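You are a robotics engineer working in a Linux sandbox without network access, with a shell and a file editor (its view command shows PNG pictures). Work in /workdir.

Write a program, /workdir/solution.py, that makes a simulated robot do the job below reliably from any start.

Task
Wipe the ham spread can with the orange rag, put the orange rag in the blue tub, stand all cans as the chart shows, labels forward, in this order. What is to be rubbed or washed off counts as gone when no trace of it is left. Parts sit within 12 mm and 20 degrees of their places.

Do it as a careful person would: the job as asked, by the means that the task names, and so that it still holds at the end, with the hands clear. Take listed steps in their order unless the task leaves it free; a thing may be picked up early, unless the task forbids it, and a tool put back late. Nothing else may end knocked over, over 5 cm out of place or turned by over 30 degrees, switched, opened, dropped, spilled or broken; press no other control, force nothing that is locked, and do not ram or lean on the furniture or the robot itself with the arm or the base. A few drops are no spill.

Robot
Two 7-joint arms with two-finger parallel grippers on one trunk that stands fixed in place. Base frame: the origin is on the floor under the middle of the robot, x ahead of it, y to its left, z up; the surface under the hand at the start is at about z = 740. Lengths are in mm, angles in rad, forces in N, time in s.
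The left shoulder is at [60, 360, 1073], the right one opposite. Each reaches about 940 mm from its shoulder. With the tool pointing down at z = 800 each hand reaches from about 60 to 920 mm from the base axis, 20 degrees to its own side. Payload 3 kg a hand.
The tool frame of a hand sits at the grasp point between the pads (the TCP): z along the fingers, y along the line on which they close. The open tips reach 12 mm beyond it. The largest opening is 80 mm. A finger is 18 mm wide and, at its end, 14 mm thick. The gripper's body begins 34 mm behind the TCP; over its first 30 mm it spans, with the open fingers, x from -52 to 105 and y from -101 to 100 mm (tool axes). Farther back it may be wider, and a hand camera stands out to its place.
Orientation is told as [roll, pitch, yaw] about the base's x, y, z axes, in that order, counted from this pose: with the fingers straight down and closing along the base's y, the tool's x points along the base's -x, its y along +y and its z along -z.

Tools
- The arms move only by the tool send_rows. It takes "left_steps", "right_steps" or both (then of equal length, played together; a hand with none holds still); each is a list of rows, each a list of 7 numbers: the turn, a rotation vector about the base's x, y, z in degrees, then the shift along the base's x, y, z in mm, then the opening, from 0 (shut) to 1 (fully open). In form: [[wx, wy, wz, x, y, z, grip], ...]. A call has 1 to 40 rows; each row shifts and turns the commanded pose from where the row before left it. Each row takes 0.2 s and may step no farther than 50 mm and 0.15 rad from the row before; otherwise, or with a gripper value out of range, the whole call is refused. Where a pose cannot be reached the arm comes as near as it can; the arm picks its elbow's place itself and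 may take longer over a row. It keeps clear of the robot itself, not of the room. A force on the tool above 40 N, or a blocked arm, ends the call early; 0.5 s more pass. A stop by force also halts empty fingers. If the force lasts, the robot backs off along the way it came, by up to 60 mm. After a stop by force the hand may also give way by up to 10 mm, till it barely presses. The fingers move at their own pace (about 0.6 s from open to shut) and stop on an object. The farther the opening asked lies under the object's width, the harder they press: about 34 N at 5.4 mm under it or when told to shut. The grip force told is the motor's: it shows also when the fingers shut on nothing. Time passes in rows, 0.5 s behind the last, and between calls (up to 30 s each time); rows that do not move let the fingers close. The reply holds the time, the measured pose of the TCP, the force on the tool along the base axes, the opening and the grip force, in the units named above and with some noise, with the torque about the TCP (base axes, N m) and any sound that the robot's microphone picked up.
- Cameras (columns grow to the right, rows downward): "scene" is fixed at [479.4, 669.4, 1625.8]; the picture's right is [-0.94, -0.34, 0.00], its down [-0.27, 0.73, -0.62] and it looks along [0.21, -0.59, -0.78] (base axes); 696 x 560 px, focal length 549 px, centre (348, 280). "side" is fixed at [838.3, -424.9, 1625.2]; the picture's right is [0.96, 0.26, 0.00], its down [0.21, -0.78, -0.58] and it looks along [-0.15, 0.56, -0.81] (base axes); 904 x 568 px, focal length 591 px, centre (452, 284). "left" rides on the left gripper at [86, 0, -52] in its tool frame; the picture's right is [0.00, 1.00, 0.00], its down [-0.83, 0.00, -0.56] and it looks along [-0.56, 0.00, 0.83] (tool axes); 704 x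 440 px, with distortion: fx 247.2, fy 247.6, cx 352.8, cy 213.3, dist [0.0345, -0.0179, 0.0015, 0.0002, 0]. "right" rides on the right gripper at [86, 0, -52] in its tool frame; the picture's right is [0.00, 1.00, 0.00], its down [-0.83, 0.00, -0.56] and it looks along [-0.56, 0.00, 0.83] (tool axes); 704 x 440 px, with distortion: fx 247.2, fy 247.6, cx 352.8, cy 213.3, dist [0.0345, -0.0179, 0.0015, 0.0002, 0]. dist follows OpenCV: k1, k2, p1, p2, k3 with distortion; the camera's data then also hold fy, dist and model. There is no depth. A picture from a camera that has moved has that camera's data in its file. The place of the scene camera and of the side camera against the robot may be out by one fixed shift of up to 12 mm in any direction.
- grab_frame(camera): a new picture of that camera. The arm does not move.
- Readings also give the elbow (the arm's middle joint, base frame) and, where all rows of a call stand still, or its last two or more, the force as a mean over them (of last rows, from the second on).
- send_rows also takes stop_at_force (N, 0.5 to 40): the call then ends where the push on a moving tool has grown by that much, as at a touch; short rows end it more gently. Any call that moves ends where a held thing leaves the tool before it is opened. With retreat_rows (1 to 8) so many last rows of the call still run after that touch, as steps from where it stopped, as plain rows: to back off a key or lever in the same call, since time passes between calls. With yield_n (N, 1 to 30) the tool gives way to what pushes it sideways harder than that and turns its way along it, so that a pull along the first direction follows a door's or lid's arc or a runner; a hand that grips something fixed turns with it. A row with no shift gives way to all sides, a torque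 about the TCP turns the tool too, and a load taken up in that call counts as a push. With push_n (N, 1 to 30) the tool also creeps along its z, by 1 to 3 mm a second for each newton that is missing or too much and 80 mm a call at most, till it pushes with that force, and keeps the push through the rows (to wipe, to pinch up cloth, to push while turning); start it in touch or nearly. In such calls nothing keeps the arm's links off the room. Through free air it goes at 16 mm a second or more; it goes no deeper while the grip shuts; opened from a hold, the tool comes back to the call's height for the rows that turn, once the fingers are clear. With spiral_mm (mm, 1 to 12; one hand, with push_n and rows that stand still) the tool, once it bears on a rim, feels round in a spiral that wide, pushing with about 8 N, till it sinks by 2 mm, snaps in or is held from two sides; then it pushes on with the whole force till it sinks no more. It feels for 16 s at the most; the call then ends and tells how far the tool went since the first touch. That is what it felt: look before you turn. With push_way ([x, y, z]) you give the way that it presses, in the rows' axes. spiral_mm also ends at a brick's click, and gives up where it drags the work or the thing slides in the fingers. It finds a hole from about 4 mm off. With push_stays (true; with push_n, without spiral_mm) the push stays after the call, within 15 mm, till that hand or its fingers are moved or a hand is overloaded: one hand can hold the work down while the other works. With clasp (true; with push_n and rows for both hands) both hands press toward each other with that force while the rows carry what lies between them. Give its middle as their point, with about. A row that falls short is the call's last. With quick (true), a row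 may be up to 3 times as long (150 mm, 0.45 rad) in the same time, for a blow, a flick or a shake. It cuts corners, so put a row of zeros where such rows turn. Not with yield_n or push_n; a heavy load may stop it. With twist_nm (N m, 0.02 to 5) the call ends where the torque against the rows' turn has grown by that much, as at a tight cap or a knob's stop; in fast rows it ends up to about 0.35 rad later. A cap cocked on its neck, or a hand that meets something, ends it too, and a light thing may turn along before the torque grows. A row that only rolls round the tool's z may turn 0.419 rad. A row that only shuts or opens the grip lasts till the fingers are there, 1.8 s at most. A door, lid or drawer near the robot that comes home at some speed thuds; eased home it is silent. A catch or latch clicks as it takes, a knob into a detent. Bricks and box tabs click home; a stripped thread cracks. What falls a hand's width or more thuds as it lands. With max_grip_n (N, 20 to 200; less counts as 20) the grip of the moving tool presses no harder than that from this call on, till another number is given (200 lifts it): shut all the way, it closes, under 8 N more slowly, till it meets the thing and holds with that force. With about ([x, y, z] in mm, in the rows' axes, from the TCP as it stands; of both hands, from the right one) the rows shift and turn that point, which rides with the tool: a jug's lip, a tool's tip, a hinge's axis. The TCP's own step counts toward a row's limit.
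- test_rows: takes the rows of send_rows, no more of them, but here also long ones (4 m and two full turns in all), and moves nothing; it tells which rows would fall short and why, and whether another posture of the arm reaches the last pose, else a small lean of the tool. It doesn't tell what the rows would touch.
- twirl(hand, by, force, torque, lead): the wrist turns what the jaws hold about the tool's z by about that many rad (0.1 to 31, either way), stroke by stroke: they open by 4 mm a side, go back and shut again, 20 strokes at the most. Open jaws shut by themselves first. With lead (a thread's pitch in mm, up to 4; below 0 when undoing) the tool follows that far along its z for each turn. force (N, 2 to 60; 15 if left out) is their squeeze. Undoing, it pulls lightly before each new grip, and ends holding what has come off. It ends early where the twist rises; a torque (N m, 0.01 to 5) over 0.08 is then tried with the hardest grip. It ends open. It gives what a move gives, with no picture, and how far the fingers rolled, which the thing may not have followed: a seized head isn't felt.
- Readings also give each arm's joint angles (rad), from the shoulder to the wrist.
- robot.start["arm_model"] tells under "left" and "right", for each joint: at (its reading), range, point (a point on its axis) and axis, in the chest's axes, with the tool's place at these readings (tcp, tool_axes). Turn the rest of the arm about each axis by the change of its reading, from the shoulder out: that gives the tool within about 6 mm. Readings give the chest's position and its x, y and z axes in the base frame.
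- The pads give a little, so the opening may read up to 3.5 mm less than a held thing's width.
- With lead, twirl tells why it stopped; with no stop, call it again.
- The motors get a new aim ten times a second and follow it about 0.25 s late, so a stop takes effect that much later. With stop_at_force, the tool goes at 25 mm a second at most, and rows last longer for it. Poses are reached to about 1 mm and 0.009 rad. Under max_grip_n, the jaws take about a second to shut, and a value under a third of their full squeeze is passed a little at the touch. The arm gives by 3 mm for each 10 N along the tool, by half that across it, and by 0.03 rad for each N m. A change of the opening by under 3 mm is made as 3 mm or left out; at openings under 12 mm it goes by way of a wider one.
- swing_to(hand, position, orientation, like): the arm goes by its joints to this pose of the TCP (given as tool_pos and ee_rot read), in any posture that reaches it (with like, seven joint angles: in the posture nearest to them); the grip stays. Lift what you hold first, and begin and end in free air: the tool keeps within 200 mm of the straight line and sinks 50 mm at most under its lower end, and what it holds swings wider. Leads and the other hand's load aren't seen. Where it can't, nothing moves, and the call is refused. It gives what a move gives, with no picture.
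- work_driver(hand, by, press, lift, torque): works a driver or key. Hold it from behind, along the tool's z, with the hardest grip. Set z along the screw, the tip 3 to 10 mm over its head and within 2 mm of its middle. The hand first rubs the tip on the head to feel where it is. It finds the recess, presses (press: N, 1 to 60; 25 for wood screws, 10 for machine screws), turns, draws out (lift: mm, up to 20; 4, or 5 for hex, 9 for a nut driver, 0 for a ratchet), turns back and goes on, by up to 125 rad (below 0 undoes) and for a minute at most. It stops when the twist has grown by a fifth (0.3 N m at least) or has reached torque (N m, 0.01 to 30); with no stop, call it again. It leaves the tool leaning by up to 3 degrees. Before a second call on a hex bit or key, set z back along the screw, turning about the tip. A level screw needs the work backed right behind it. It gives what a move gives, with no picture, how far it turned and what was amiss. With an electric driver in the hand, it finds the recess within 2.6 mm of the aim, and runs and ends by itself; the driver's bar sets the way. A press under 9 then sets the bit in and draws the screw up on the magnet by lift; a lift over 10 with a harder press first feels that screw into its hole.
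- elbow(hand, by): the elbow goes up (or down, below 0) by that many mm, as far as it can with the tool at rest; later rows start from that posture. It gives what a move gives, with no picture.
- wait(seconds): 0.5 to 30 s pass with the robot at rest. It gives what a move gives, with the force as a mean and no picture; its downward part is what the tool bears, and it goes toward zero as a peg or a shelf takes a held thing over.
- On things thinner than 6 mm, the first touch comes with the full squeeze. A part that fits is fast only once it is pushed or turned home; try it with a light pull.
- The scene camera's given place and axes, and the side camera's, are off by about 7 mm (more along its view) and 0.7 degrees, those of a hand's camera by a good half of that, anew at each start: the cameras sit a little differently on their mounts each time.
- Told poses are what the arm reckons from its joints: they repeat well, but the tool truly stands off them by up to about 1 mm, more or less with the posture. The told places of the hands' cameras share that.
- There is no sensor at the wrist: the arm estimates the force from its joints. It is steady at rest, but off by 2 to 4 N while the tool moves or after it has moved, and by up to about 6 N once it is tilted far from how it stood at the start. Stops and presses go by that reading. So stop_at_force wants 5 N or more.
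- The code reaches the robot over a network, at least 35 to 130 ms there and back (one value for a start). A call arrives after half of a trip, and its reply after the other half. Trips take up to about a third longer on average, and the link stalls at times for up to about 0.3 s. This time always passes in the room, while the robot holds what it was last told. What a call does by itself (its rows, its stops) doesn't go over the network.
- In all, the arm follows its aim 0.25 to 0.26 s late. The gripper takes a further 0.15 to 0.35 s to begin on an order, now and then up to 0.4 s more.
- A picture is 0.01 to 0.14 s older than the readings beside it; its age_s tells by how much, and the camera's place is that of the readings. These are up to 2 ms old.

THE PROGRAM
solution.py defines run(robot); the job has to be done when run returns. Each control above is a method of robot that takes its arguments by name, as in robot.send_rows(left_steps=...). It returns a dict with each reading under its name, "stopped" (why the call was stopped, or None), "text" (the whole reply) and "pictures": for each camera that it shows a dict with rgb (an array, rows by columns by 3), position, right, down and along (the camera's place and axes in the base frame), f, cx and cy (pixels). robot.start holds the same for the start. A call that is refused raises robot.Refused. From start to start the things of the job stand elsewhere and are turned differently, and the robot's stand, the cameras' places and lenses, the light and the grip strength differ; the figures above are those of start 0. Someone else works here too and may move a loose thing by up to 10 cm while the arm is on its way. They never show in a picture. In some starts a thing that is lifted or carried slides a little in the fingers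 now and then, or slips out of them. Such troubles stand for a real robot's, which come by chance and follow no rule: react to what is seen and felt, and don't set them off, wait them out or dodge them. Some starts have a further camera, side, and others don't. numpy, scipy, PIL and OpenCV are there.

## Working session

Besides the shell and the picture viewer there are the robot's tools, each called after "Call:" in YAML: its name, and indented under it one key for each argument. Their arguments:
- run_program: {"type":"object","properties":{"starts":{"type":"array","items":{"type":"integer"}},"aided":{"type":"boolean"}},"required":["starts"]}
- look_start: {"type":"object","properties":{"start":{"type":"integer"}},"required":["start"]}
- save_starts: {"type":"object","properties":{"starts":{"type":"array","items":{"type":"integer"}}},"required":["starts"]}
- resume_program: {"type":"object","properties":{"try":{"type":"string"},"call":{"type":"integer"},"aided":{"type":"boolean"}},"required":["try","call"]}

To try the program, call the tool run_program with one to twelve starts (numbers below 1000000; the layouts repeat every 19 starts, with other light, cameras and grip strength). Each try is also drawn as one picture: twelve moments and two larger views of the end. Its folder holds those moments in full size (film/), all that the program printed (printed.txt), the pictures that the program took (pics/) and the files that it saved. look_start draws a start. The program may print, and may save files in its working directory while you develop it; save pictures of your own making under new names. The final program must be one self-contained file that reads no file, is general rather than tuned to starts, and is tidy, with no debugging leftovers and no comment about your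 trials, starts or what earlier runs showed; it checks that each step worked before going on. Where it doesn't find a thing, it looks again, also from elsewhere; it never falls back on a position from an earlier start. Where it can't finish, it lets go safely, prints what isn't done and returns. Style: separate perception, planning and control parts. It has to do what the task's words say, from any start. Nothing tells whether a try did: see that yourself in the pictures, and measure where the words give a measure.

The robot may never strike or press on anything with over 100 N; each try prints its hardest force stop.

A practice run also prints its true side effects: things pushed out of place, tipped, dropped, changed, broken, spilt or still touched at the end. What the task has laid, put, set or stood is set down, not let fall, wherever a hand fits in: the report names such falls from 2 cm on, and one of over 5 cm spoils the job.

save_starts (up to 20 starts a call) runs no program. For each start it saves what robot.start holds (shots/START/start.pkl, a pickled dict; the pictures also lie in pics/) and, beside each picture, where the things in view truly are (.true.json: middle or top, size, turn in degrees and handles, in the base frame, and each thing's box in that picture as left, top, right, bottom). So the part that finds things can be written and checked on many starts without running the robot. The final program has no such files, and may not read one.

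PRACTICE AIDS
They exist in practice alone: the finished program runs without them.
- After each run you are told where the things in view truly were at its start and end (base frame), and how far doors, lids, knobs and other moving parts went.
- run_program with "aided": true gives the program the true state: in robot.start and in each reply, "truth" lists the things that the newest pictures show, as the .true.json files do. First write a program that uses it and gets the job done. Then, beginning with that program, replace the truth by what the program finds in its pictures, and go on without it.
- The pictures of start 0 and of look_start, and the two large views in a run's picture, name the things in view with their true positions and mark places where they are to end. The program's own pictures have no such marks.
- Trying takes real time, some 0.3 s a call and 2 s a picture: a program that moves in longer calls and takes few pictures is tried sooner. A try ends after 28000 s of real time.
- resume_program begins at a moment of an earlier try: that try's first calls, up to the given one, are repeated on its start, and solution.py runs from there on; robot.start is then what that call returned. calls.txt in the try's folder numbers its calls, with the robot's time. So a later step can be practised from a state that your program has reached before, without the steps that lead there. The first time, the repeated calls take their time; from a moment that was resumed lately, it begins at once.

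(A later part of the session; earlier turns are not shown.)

```bash
cd /workdir && ls -la src dev && wc -l src/*.py && cat src/0*.py src/10_geometry.py
```

```text
dev:
total 28188
drwxr-xr-x 3 agent agent    4096 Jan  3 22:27 .
drwxr-xr-x 8 agent agent    4096 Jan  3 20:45 ..
-rw-r--r-- 1 agent agent    1981 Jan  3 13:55 base.py
-rw-r--r-- 1 agent agent    2443 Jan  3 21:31 drop.py
-rw-r--r-- 1 agent agent     370 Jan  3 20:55 ed.py
-rw-r--r-- 1 agent agent    1787 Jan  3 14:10 labels.py
-rw-r--r-- 1 agent agent 9123968 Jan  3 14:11 labels_raw.npy
-rw-r--r-- 1 agent agent     473 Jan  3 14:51 layouts.py
-rw-r--r-- 1 agent agent    2436 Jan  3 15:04 lib.py
-rw-r--r-- 1 agent agent 2872538 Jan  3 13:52 m0.png
-rw-r--r-- 1 agent agent 2993431 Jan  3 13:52 m1.png
-rw-r--r-- 1 agent agent 5867713 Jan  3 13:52 m2.png
-rw-r--r-- 1 agent agent 2687841 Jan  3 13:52 m3.png
-rw-r--r-- 1 agent agent 2686045 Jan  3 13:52 m4.png
-rw-r--r-- 1 agent agent    1512 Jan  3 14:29 mkatlas.py
-rw-r--r-- 1 agent agent     602 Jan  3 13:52 mont.py
-rw-r--r-- 1 agent agent     383 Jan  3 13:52 mont2.py
-rw-r--r-- 1 agent agent    1030 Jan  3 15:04 show.py
drwxr-xr-x 2 agent agent    4096 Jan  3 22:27 src_v1
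-rw-r--r-- 1 agent agent     783 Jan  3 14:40 t2.py
-rw-r--r-- 1 agent agent     705 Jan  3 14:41 t3.py
-rw-r--r-- 1 agent agent    1144 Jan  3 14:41 t4.py
-rw-r--r-- 1 agent agent     818 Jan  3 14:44 t5.py
-rw-r--r-- 1 agent agent     628 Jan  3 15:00 t6.py
-rw-r--r-- 1 agent agent     535 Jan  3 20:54 t7.py
-rw-r--r-- 1 agent agent    2396 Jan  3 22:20 t8.py
-rw-r--r-- 1 agent agent    2399 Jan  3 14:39 t_chart.py
-rw-r--r-- 1 agent agent    1702 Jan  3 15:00 t_plan.py
-rw-r--r-- 1 agent agent    3842 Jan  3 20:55 tail.py
-rw-r--r-- 1 agent agent     884 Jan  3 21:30 tr.py
-rw-r--r-- 1 agent agent 1364657 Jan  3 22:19 v.png
-rw-r--r-- 1 agent agent 1126196 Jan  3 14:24 v2.png
-rw-r--r-- 1 agent agent    1418 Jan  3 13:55 x1.py
-rw-r--r-- 1 agent agent    1887 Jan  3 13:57 x2.py
-rw-r--r-- 1 agent agent    1419 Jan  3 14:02 x3.py
-rw-r--r-- 1 agent agent    1395 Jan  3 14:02 x4.py
-rw-r--r-- 1 agent agent    1757 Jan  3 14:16 x5.py
-rw-r--r-- 1 agent agent     971 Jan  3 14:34 x6.py
-rw-r--r-- 1 agent agent     594 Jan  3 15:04 x7.py

src:
total 160
drwxr-xr-x 2 agent agent  4096 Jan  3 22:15 .
drwxr-xr-x 8 agent agent  4096 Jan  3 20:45 ..
-rw-r--r-- 1 agent agent   552 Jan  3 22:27 00_head.py
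-rw-r--r-- 1 agent agent  1661 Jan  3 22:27 10_geometry.py
-rw-r--r-- 1 agent agent 10796 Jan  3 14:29 15_labels.py
-rw-r--r-- 1 agent agent  8441 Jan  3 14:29 20_camera.py
-rw-r--r-- 1 agent agent 15529 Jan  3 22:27 30_cans.py
-rw-r--r-- 1 agent agent  6004 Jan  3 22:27 32_strays.py
-rw-r--r-- 1 agent agent  9135 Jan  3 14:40 35_stand.py
-rw-r--r-- 1 agent agent  4143 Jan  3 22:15 40_rag.py
-rw-r--r-- 1 agent agent  4858 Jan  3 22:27 45_scene.py
-rw-r--r-- 1 agent agent  4250 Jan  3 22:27 50_reach.py
-rw-r--r-- 1 agent agent  8013 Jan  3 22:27 55_room.py
-rw-r--r-- 1 agent agent 12554 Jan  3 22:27 60_moves.py
-rw-r--r-- 1 agent agent  6040 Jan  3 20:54 70_control.py
-rw-r--r-- 1 agent agent  7349 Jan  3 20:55 75_looking.py
-rw-r--r-- 1 agent agent  7377 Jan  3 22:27 80_rag.py
-rw-r--r-- 1 agent agent  5827 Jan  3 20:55 85_cans.py
-rw-r--r-- 1 agent agent  3175 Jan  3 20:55 90_job.py
    16 src/00_head.py
    54 src/10_geometry.py
   111 src/15_labels.py
   171 src/20_camera.py
   343 src/30_cans.py
   113 src/32_strays.py
   188 src/35_stand.py
    84 src/40_rag.py
    98 src/45_scene.py
    97 src/50_reach.py
   159 src/55_room.py
   222 src/60_moves.py
   128 src/70_control.py
   159 src/75_looking.py
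   147 src/80_rag.py
   123 src/85_cans.py
    89 src/90_job.py
  2302 total
"""Wipe the ham spread can, put the rag in the tub and stock the can stand as its chart shows.

Parts: geometry, perception, planning, control and the job itself.
Lengths are in mm and angles in degrees, in the robot's base frame, unless a name says otherwise.
"""
import base64
import copy
import itertools
from collections import Counter
from dataclasses import astuple, dataclass, field, replace

import cv2
import numpy as np
from scipy import ndimage
from scipy.optimize import least_squares, minimize
from scipy.spatial.transform import Rotation


# ======================================================================================
# Geometry: sizes of the things and small helpers
# ======================================================================================

HANDS = ("left", "right")
SIDE = {"left": 1, "right": -1}
UP = np.array([0.0, 0.0, 1.0])
TOOL_DOWN = np.diag([-1.0, 1.0, -1.0])

TABLE_Z = 740.0
TRAY_Z = TABLE_Z + 4.0
CAN_R, CAN_H = 27.0, 88.0


def wrap(angle):
    """The angle brought into -180..180."""
    return (angle + 180.0) % 360.0 - 180.0


def unit(v):
    return v / np.linalg.norm(v, axis=-1, keepdims=True)


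def level(heading):
    """Horizontal unit vector(s) of the given heading(s)."""
    a = np.radians(heading)
    return np.stack([np.cos(a), np.sin(a), np.zeros_like(a)], axis=-1)


def heading_of(v):
    return np.degrees(np.arctan2(v[..., 1], v[..., 0]))


def turn_z(angle):
    return np.stack(np.broadcast_arrays(level(angle), level(angle + 90), UP), axis=-1)


def tool_axes(yaw, tilt, bank=0.0):
    """Tool axes (columns): the fingers lean by `tilt` toward `yaw`, and the closing line slopes by `bank`."""
    lean, slope = np.radians(tilt)[..., None], np.radians(bank)[..., None]
    ahead, closing = level(yaw), level(yaw + 90) * np.cos(slope) + UP * np.sin(slope)
    up = np.cross(ahead, closing)
    return np.stack(np.broadcast_arrays(-ahead * np.cos(lean) - up * np.sin(lean), closing,
                                        ahead * np.sin(lean) - up * np.cos(lean)), axis=-1)


def distance(a, b):
    return np.linalg.norm(a - b, axis=-1)


def box_corners(low, high):
    return np.array(list(itertools.product(*zip(low, high))), float)
```

```bash
cd /workdir && cat src/30_cans.py src/32_strays.py
```

```text
# ======================================================================================
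# Perception: cans
# ======================================================================================

NO_KIND = -1


@dataclass(eq=False)
class Can:
    """A can: its middle, its axes (columns: label front, sideways, toward the lid) and its kind."""
    centre: np.ndarray
    axes: np.ndarray = field(default_factory=lambda: np.eye(3))
    kind: int = NO_KIND
    match: float = 0.0

    @classmethod
    def standing(cls, foot, front=0.0, kind=NO_KIND):
        return cls(np.asarray(foot, float) + UP * CAN_H / 2, turn_z(front), kind)

    @property
    def name(self):
        return KINDS[self.kind] + " can"

    @property
    def foot(self):
        return self.centre - self.axes[:, 2] * CAN_H / 2

    @property
    def lid(self):
        return self.centre + self.axes[:, 2] * CAN_H / 2

    @property
    def front(self):
        return float(heading_of(self.axes[:, 0]))

    @property
    def lean(self):
        return float(np.degrees(np.arccos(np.clip(self.axes[2, 2], -1, 1))))

    @property
    def upright(self):
        return self.lean < 6

    def flipped(self):
        return replace(self, axes=self.axes * [1, -1, -1])

    def world(self, local):
        return self.centre + local @ self.axes.T

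    def outline(self, margin=1.0):
        ring = (CAN_R + margin) * level(np.arange(0.0, 360.0, 15.0))
        return self.world(np.vstack([ring + UP * (CAN_H / 2 + margin), ring - UP * CAN_H / 2]))

    def held_in(self, tool):
        """The can in the frame of a tool (TCP and axes)."""
        return replace(self, centre=(self.centre - tool[0]) @ tool[1], axes=tool[1].T @ self.axes)

    def carried_by(self, tool):
        """A can given in a tool's frame, back in the base frame."""
        return replace(self, centre=tool[0] + tool[1] @ self.centre, axes=tool[1] @ self.axes)

    def nudged(self, shift, turn):
        """The can shifted (mm) and turned about its middle (rotation vector, degrees)."""
        spin = cv2.Rodrigues(np.radians(np.asarray(turn, float)))[0]
        return replace(self, centre=self.centre + shift, axes=spin @ self.axes)


LABEL_R, LABEL_STEP = 25.9, 3.0
LABELS = cv2.imdecode(np.frombuffer(base64.b64decode(LABEL_SHEET), np.uint8), cv2.IMREAD_COLOR)
LABELS = LABELS[..., ::-1].reshape(len(KINDS), -1, 120, 3).astype(np.float32)
LABEL_ROWS = LABELS.shape[1]


def wall_grid(fineness):
    """Points of the label's raster on a can's wall, in the can's axes, and their normals."""
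    angles = (np.arange(120 * fineness) + 0.5) * LABEL_STEP / fineness - 180
    heights = 42 - (np.arange(LABEL_ROWS * fineness) + 0.5) * 2 / fineness
    normals = level(angles)
    return LABEL_R * normals[None] + heights[:, None, None] * UP, normals


WALL, WALL_NORMALS = wall_grid(2)
WALL_TRUST = np.interp(np.arange(LABEL_ROWS), [0, 1, LABEL_ROWS - 10, LABEL_ROWS - 1], [0.4, 1, 1, 0.15])


def tint(colours):
    """Colour without brightness: the shares of red, green and blue."""
    return colours / (colours.sum(-1, keepdims=True) + 15)


def pattern(colours, weight):
    """The print on an unrolled label, with the shading taken out."""
    def spread(values):
        return ndimage.uniform_filter(values, (15, 17, 1), mode=("constant", "wrap", "constant"))
    tone = np.log(colours + 25)
    return tone - spread(tone * weight[..., None]) / (spread(weight[..., None]) + 1e-6)


LABEL_PATTERNS = np.array([pattern(label, np.ones(label.shape[:2], np.float32)) for label in LABELS])


def unroll(can, view):
    """The can's wall as the view shows it, on the label's raster, with a weight for each spot."""
    eye = (view.position - can.centre) @ can.axes
    facing = (WALL_NORMALS @ eye - LABEL_R) / np.linalg.norm(eye - LABEL_R * WALL_NORMALS, axis=1)
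    shown = facing > 0.2
    colours, weight = np.zeros(WALL.shape, np.float32), np.zeros(WALL.shape[:2], np.float32)
    if shown.any():
        colours[:, shown], seen = view.sample(can.world(WALL[:, shown]))
        weight[:, shown] = seen * np.minimum(facing[shown] - 0.2, 0.35) / 0.35
    size = (120, LABEL_ROWS)
    weight = weight.reshape(LABEL_ROWS, 2, 120, 2).min((1, 3)) * WALL_TRUST[:, None]
    near = min(1.0, 170.0 / np.linalg.norm(eye)) ** 2
    return cv2.resize(colours, size, interpolation=cv2.INTER_AREA), (weight * near).astype(np.float32)


def label_scores(can, views):
    """For each kind (rows) and step of turn (columns): how like the print is and how unlike the colours are."""
    def sweep(seen, known):
        both = np.conj(np.fft.rfft(known, axis=2)) * np.fft.rfft(seen, axis=1)
        return np.fft.irfft(both.sum((1, 3)), 120, axis=1)

    cross, known_power, tint_miss = np.zeros((3, len(KINDS), 120))
    seen_power = amount = 1e-6
    known_tints = ndimage.uniform_filter(tint(LABELS), (1, 5, 5, 1))
    for view in views:
        colours, weight = unroll(can, view)
        if weight.sum() < 10:
            continue
        seen, w = pattern(colours, weight), np.repeat(weight[..., None], 3, -1)
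        cross += sweep(seen * w, LABEL_PATTERNS)
        known_power += sweep(w, LABEL_PATTERNS ** 2)
        seen_power += np.sum(w * seen ** 2)
        tints = ndimage.uniform_filter(tint(colours), (5, 5, 1))
        tint_miss += np.sum(w * tints ** 2) - 2 * sweep(w * tints, known_tints) + sweep(w, known_tints ** 2)
        amount += weight.sum()
    likeness = cross / np.sqrt(seen_power * np.abs(known_power) + 1e-6) * min(1.0, amount / 120)
    return likeness, 2.5 * np.maximum(np.sqrt(np.abs(tint_miss) / amount) - 0.1, 0)


def read_label(can, views):
    """The can turned about its own axis as the pictures show it, and with its kind if it had none."""
    scores, off_colour = label_scores(can, views)
    if can.kind == NO_KIND:
        scores -= off_colour
    kind = int(scores.max(1).argmax()) if can.kind == NO_KIND else can.kind
    return replace(can, axes=can.axes @ turn_z(scores[kind].argmax() * LABEL_STEP), kind=kind,
                   match=float(scores[kind].max()))


def best_reading(guesses, views):
    return max((read_label(guess, views) for guess in guesses), key=lambda reading: reading.match)


def label_likeness(can, view):
    """Correlation of the wall in one view with the can's label, and the amount of wall seen."""
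    colours, weight = unroll(can, view)
    if weight.sum() < 10:
        return 0.0, 0.0
    seen, known, w = pattern(colours, weight), pattern(LABELS[can.kind], weight), weight[..., None]
    power = np.sqrt(np.sum(w * seen ** 2) * np.sum(w * known ** 2)) + 1e-6
    return float(np.sum(w * seen * known) / power), float(weight.sum())


def outline_contrast(can, view):
    """Mean contrast (0..1) across the can's outline in the view, and the share of it that is seen."""
    eye = (view.position - can.centre) @ can.axes
    toward, apart = heading_of(eye), np.hypot(eye[0], eye[1])
    edge = np.degrees(np.arccos(min(1.0, CAN_R / apart)))
    end = UP * (CAN_H / 2 - 0.6)
    rim = CAN_R - 0.3
    top_hidden = edge if eye[2] > end[2] else 180 - edge
    top_middle = toward + (180 if eye[2] > end[2] else 0)
    curves = [rim * level(top_middle + np.linspace(-1, 1, 41) * (180 - top_hidden)) + end]
    if edge > 35:
        for side in (-1, 1):
            curves.append(LABEL_R * level(toward + side * edge) + np.linspace(-30, 38, 13)[:, None] * UP)
    pixels, inside = view.project(can.world(np.vstack(curves)))
    starts = np.cumsum([len(curve) for curve in curves])[:-1]
    along = np.vstack([np.gradient(part, axis=0) for part in np.split(pixels, starts)])
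    across = unit(along + 1e-9)[:, ::-1] * [1.2, -1.2]
    colours, seen = view.read(np.stack([pixels + across, pixels - across]))
    seen = seen.all(0) & inside
    jump = np.linalg.norm(colours[0] - colours[1], axis=-1) / (colours.mean((0, 2)) + 30)
    return float(np.sum(seen * jump / (jump + 0.35)) / (seen.sum() + 5)), float(seen.mean())


def clear_of(can, others, views):
    """The views with those other cans blanked out that hide a part of this one."""
    def parting(other):
        """A point between the two cans, and the direction from this one toward the other."""
        spines = [np.linspace(one.foot, one.lid, 9)[1:-1] for one in (can, other)]
        return min((((a + b) / 2, b - a) for a, b in itertools.product(*spines)), key=lambda pair: pair[1] @ pair[1])

    fences = [(other.outline(), *parting(other)) for other in others if np.linalg.norm(other.centre - can.centre) > 25]
    return [view.without([outline for outline, point, way in fences if (view.position - point) @ way > 0])
            for view in views]


def best_views(can, others, views, count):
    """The views that show most of the can's wall, with the other cans blanked out."""
    views = clear_of(can, others, sorted(views, key=lambda view: distance(view.position, can.centre))[:9])
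    amounts = np.array([unroll(can, view)[1].sum() for view in views])
    return [views[i] for i in np.argsort(-amounts)[:count] if amounts[i] >= 0.2 * amounts.max()]


def fit_can(can, views, freedoms):
    """The can moved so that its label and outline fit the views best.

    Each freedom is a shift and a turn (six numbers) about as large as the doubt in that direction.
    """
    freedoms = np.array(freedoms, float)

    def moved(amounts):
        change = amounts @ freedoms
        return can.nudged(change[:3], change[3:])

    label_weights = np.array([min(1.0, unroll(can, view)[1].sum() / 500) for view in views])
    edge_weights = np.array([outline_contrast(can, view)[1] * min(1.0, 170 / np.linalg.norm(
        view.position - can.lid)) for view in views])

    def cost(amounts):
        trial = moved(amounts)
        return 0.004 * amounts @ amounts - sum(
            (a * label_likeness(trial, view)[0] if a > 0.03 else 0) + b * outline_contrast(trial, view)[0]
            for view, a, b in zip(views, label_weights, edge_weights))

    simplex = np.vstack([np.zeros(len(freedoms)), np.eye(len(freedoms)) * 0.6])
    found = moved(minimize(cost, simplex[0], method="Nelder-Mead",
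                           options=dict(initial_simplex=simplex, xatol=0.04, fatol=0.002, maxfev=220)).x)
    likeness, amounts = np.array([label_likeness(found, view) for view in views]).T
    return replace(found, match=float(likeness @ amounts / max(amounts.sum(), 120)))


STANDING = [(2.5, 0, 0, 0, 0, 0), (0, 2.5, 0, 0, 0, 0), (0, 0, 0, 0, 0, 5)]
ANY_WAY = np.diag([3.0, 3.0, 3.0, 6.0, 6.0, 6.0])
SURE_MATCH, GOOD_MATCH = 0.45, 0.8


def better_fit(usual, unusual):
    """The usual fit, unless the other one matches clearly better."""
    return unusual if unusual.match > max(usual.match + 0.1, SURE_MATCH + 0.05) else usual


def fit_freely(can, others, views):
    """The best fit of a can in any pose, from a rough guess of its middle and axis."""
    for _ in range(3):
        chosen = best_views(can, others, views, 4)
        can = fit_can(read_label(can, chosen), chosen, ANY_WAY)
    return can


def ring_map(views, plan, z):
    """How much each spot of the plan looks like the middle of a lid at height z."""
    reach = int(30 / plan.step)
    di, dj = np.mgrid[-reach:reach + 1, -reach:reach + 1] * plan.step
    radius, angle = np.hypot(di, dj), np.arctan2(di, dj)
    ring = np.exp(-((radius - 25.5) / 2.5) ** 2) + 0.3 * np.exp(-((radius - 20) / 2.5) ** 2)
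    ring /= ring.sum()
    points = plan.points(z)
    total, weights = np.zeros((2,) + points.shape[:2], np.float32)
    for view in views:
        colours, seen = view.sample(points)
        colours = cv2.GaussianBlur(np.log(colours + 25), (0, 0), 0.7)
        gj, gi = (cv2.Sobel(colours, -1, *order) / 8 for order in ((1, 0), (0, 1)))
        power = ((gi ** 2 + gj ** 2).sum(-1) + 0.004) / (seen + 1e-9)
        score = (cv2.filter2D((gj ** 2 - gi ** 2).sum(-1) / power, -1, ring * np.cos(2 * angle))
                 + cv2.filter2D(2 * (gi * gj).sum(-1) / power, -1, ring * np.sin(2 * angle)))
        shown = cv2.filter2D(seen.astype(np.float32), -1, ring)
        away = np.linalg.norm(view.position - points, axis=-1)
        weight = (np.clip(steepness(view, points) - 0.3, 0, 0.4) * np.clip(4 * shown - 2.6, 0, 1)
                  * np.minimum(1, 250 / away) ** 2)
        total += weight * score
        weights += weight
    return total / (weights + 0.04)


def lid_spots(views, plan, z, least=0.2):
    """Feet of the cans whose lids show at about height z, the clearest first."""
    score = ring_map(views, plan, z - 1)
    peaks = np.argwhere((score == ndimage.maximum_filter(score, int(60 / plan.step))) & (score > least))
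    peaks = sorted(peaks, key=lambda peak: -score[tuple(peak)])
    return [np.append(plan.place(peak), z - CAN_H) for peak in peaks]


def study_can(can, others, views):
    """Kind, place and turn of a can on end whose place is known to a few millimetres."""
    views = best_views(can, others, views, 3)
    guesses = [can.nudged((*shift, 0), (0, 0, 0)) for shift in itertools.product((-3, 0, 3), repeat=2)]
    return fit_can(best_reading(guesses, views), views, STANDING)


def can_under_lid(guess, others, views):
    """The can that belongs to a lid: as a rule it stands, but it may lean or be upside down."""
    can = study_can(guess, others, views)
    if can.match < GOOD_MATCH:
        can = better_fit(can, study_can(guess.flipped(), others, views))
    if 0.3 < can.match < 0.65:
        can = better_fit(can, fit_freely(can, others, views))
    return can


def find_again(can, others, view):
    """The standing can as one close picture shows it, or None if it is not where it should be."""
    if steepness(view, can.lid) < 0.5:                  # the lid shows too flat: go by the label
        seen = study_can(can, others, [view])
        return seen if seen.match > SURE_MATCH else None
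    views = clear_of(can, others, [view])
    shifts = [foot + UP * CAN_H - can.lid for foot in lid_spots(views, Plan.around(can.lid, 48, 1.5), can.lid[2], 0.25)]
    for shift in shifts:
        if np.linalg.norm(shift) < 14:
            guess = replace(can, centre=can.centre + shift)
            seen = fit_can(guess, views, STANDING)
            return seen if seen.match > GOOD_MATCH else better_fit(seen, study_can(guess, others, [view]))
    return None


def between_pads(held):
    """A can given in the tool's frame, centred and squared as the pads hold it."""
    axis = held.axes[:, 2]
    return held.nudged(held.centre * [0, -1, 0], np.degrees(np.cross(axis, unit(axis * [1, 0, 1]))))


def fit_held(can, view, doubt):
    """A can between the fingers, which let it slide, pivot about the pads and spin."""
    tcp, axes = view.tool
    along, closing = can.axes[:, 2], axes[:, 1]
    across, swing = np.cross(closing, along), np.cross(closing, can.centre - tcp) * np.radians(1.0)
    freedoms = [(*1.5 * across, 0, 0, 0), (*0.6 * closing, 0, 0, 0), (0, 0, 0, *3 * along)]
    if doubt:
        freedoms += [(*doubt * along, 0, 0, 0), (*doubt * swing, *doubt * closing)]
    seen = fit_can(can, [view], freedoms)
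    if seen.match > min(GOOD_MATCH, can.match - 0.08):
        return seen

    def slid(down, aside, angle):
        arm = Rotation.from_rotvec(angle * closing, degrees=True).apply(can.centre - tcp - down * along + aside * across)
        return can.nudged(tcp + arm - can.centre, angle * closing)

    guesses = itertools.starmap(slid, itertools.product(range(-4, 21, 4), range(-8, 9, 4), range(-48, 49, 6)))
    return better_fit(seen, fit_can(best_reading(guesses, [view]), [view], freedoms))


# ======================================================================================
# Perception: cans that lie, lean or stand on other things
# ======================================================================================

def tones(colours):
    """Red against green, green against blue, and brightness, as logarithms."""
    logs = np.log(colours + 10)
    return np.stack([logs[..., 0] - logs[..., 1], logs[..., 1] - logs[..., 2], logs.mean(-1)], -1)


TONE_BINS = (56, 56, 14)
LIGHTS = np.array([[0.7, 0.7, 0.7], [1, 1, 1], [1, 1.08, 1.2], [1.35, 1.45, 1.6], [1.55, 1.75, 2.1]])      # on a label


def tone_index(colours):
    scaled = (tones(colours) - [-1.4, -1.0, 2.4]) / [0.06, 0.06, 0.24]
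    return np.ravel_multi_index(tuple(np.moveaxis(scaled.astype(int), -1, 0)), TONE_BINS, mode="clip")


def tone_shares(indices, blur):
    counts = np.bincount(indices.ravel(), minlength=np.prod(TONE_BINS)).reshape(TONE_BINS)
    return ndimage.gaussian_filter(counts / counts.sum(), blur).ravel() + 2e-6


def colour_votes(views, kind, points):
    """How much the views show the colours of that kind's label round each of the points (a raster)."""
    indices = [tone_index(view.colours) for view in views]
    usual = tone_shares(np.concatenate([index[view.clear > 0] for index, view in zip(indices, views)]), 0.6)
    label = np.minimum(LABELS[kind] * LIGHTS[:, None, None], 250)
    odds = np.clip(np.log(tone_shares(tone_index(label), (1.4, 1.4, 0.8)) / usual), -0.7, 2.5)
    total, weights = np.zeros((2,) + points.shape[:-1])
    for index, view in zip(indices, views):
        marked = copy.copy(view)
        marked.colours = cv2.GaussianBlur(np.dstack([odds[index] * (view.clear > 0)] * 3).astype(np.float32), (0, 0), 11)
        votes, seen = marked.sample(points)
        weight = seen * np.minimum(1, 260 / np.linalg.norm(points - view.position, axis=-1)) ** 3
        total += weight * votes[..., 0]
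        weights += weight
    return total / (weights + 0.7)


def all_round(count):
    """Axes (columns) whose z directions are spread evenly over the sphere."""
    steps = np.arange(count)
    return Rotation.from_euler("ZY", np.column_stack([2.39996 * steps, np.arccos(1 - (2 * steps + 1) / count)])).as_matrix()


def rough_likeness(view, kind, centres, directions):
    """For a can at each centre with its axis in each direction: how well a coarse label fits the view."""
    def normalised(colours):
        tone = np.log(colours + 25)
        tone -= tone.mean((-3, -1), keepdims=True)
        cast = tone.mean((-3, -2), keepdims=True)
        return unit((tone - 0.6 * cast).reshape(*tone.shape[:-3], -1) + 1e-6)

    label = cv2.resize(cv2.GaussianBlur(LABELS[kind][1:41], (0, 0), 1.5), (24, 10), interpolation=cv2.INTER_AREA)
    patches = normalised(np.array([np.roll(label, -turn, axis=1)[:, :8] for turn in range(24)]))
    eye = view.position - centres
    soft = copy.copy(view)
    soft.colours = cv2.GaussianBlur(view.colours, (0, 0), 2.8 * view.focal[0] / np.linalg.norm(eye.mean(0)))
    aside = unit(np.cross(directions, eye[:, None]))
    toward = np.cross(aside, directions)
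    cos, sin, _ = level(np.arange(-52.5, 53, 15)).T[..., None]
    arcs = centres[:, None, None] + LABEL_R * (toward[:, :, None] * cos + aside[:, :, None] * sin)
    wall = arcs[:, :, None] + (directions[:, None] * np.arange(36, -37, -8)[:, None])[:, :, None]
    colours, seen = soft.sample(wall.reshape(len(centres), -1, 3))
    likeness = (normalised(colours.reshape(wall.shape)) @ patches.T).max(-1)
    weight = np.clip(2.5 * np.sum(toward * unit(eye)[:, None], -1) - 1, 0, 1) * seen.reshape(*likeness.shape, -1).mean(-1) ** 3
    return likeness, weight


def stray_near(centres, kind, others, views):
    """The can of that kind that fits the views best with its middle near one of the centres."""
    middle = Can(centres.mean(0), kind=kind)
    views = clear_of(middle, others, views)
    shown = [view.sample(centres[None])[1].mean() / max(200, np.linalg.norm(view.position - middle.centre)) ** 2
             for view in views]
    views = [views[i] for i in np.argsort(shown)[::-1][:5]]
    axes = all_round(170)
    likeness, weight = np.array([rough_likeness(view, kind, centres, axes[:, :, 2]) for view in views]).swapaxes(0, 1)
    score = np.sum(likeness * weight, axis=0) / (weight.sum(0) + 0.5)
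    best = np.unravel_index(np.argsort(-score, axis=None)[:30], score.shape)
    return best_reading([Can(centres[i], axes[j], kind) for i, j in zip(*best)], views)


def find_stray(views, kind, others, points, distractions):
    """A can of that kind in whatever pose, other than the known ones, near one of the points (a raster); or None."""
    solids = [other.outline(3.0) for other in others] + distractions
    votes = colour_votes([view.without(solids) for view in views], kind, points).ravel()
    points = points.reshape(-1, 3)
    for other in others:
        votes[np.all(np.abs((points - other.centre) @ other.axes) < [35, 35, 62], axis=1)] = -9
    for _ in range(14):
        apart = distance(points, points[votes.argmax()])
        can = stray_near(points[(apart < 34) & (votes > -9)], kind, others, views)
        if can.match > 0.25:
            can = fit_freely(stray_near(points[distance(points, can.centre) < 24], kind, others, views), others, views)
            if can.match > 0.55 and read_label(replace(can, kind=NO_KIND), best_views(can, others, views, 4)).kind == kind:
                return can
        votes[apart < 34] = -9
        votes[apart < 70] -= 0.15
    return None


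def find_stray_again(can, others, view):
    """A can that may have rolled a little, as one close picture shows it; or None."""
    seen = fit_freely(can, others, [view])
    if seen.match < GOOD_MATCH:
        centres = Plan.around(can.centre, 48, 6.0).points(can.centre[2]).reshape(-1, 3)
        seen = better_fit(seen, fit_freely(stray_near(centres, can.kind, others, [view]), others, [view]))
    return seen if seen.match > SURE_MATCH else None
```

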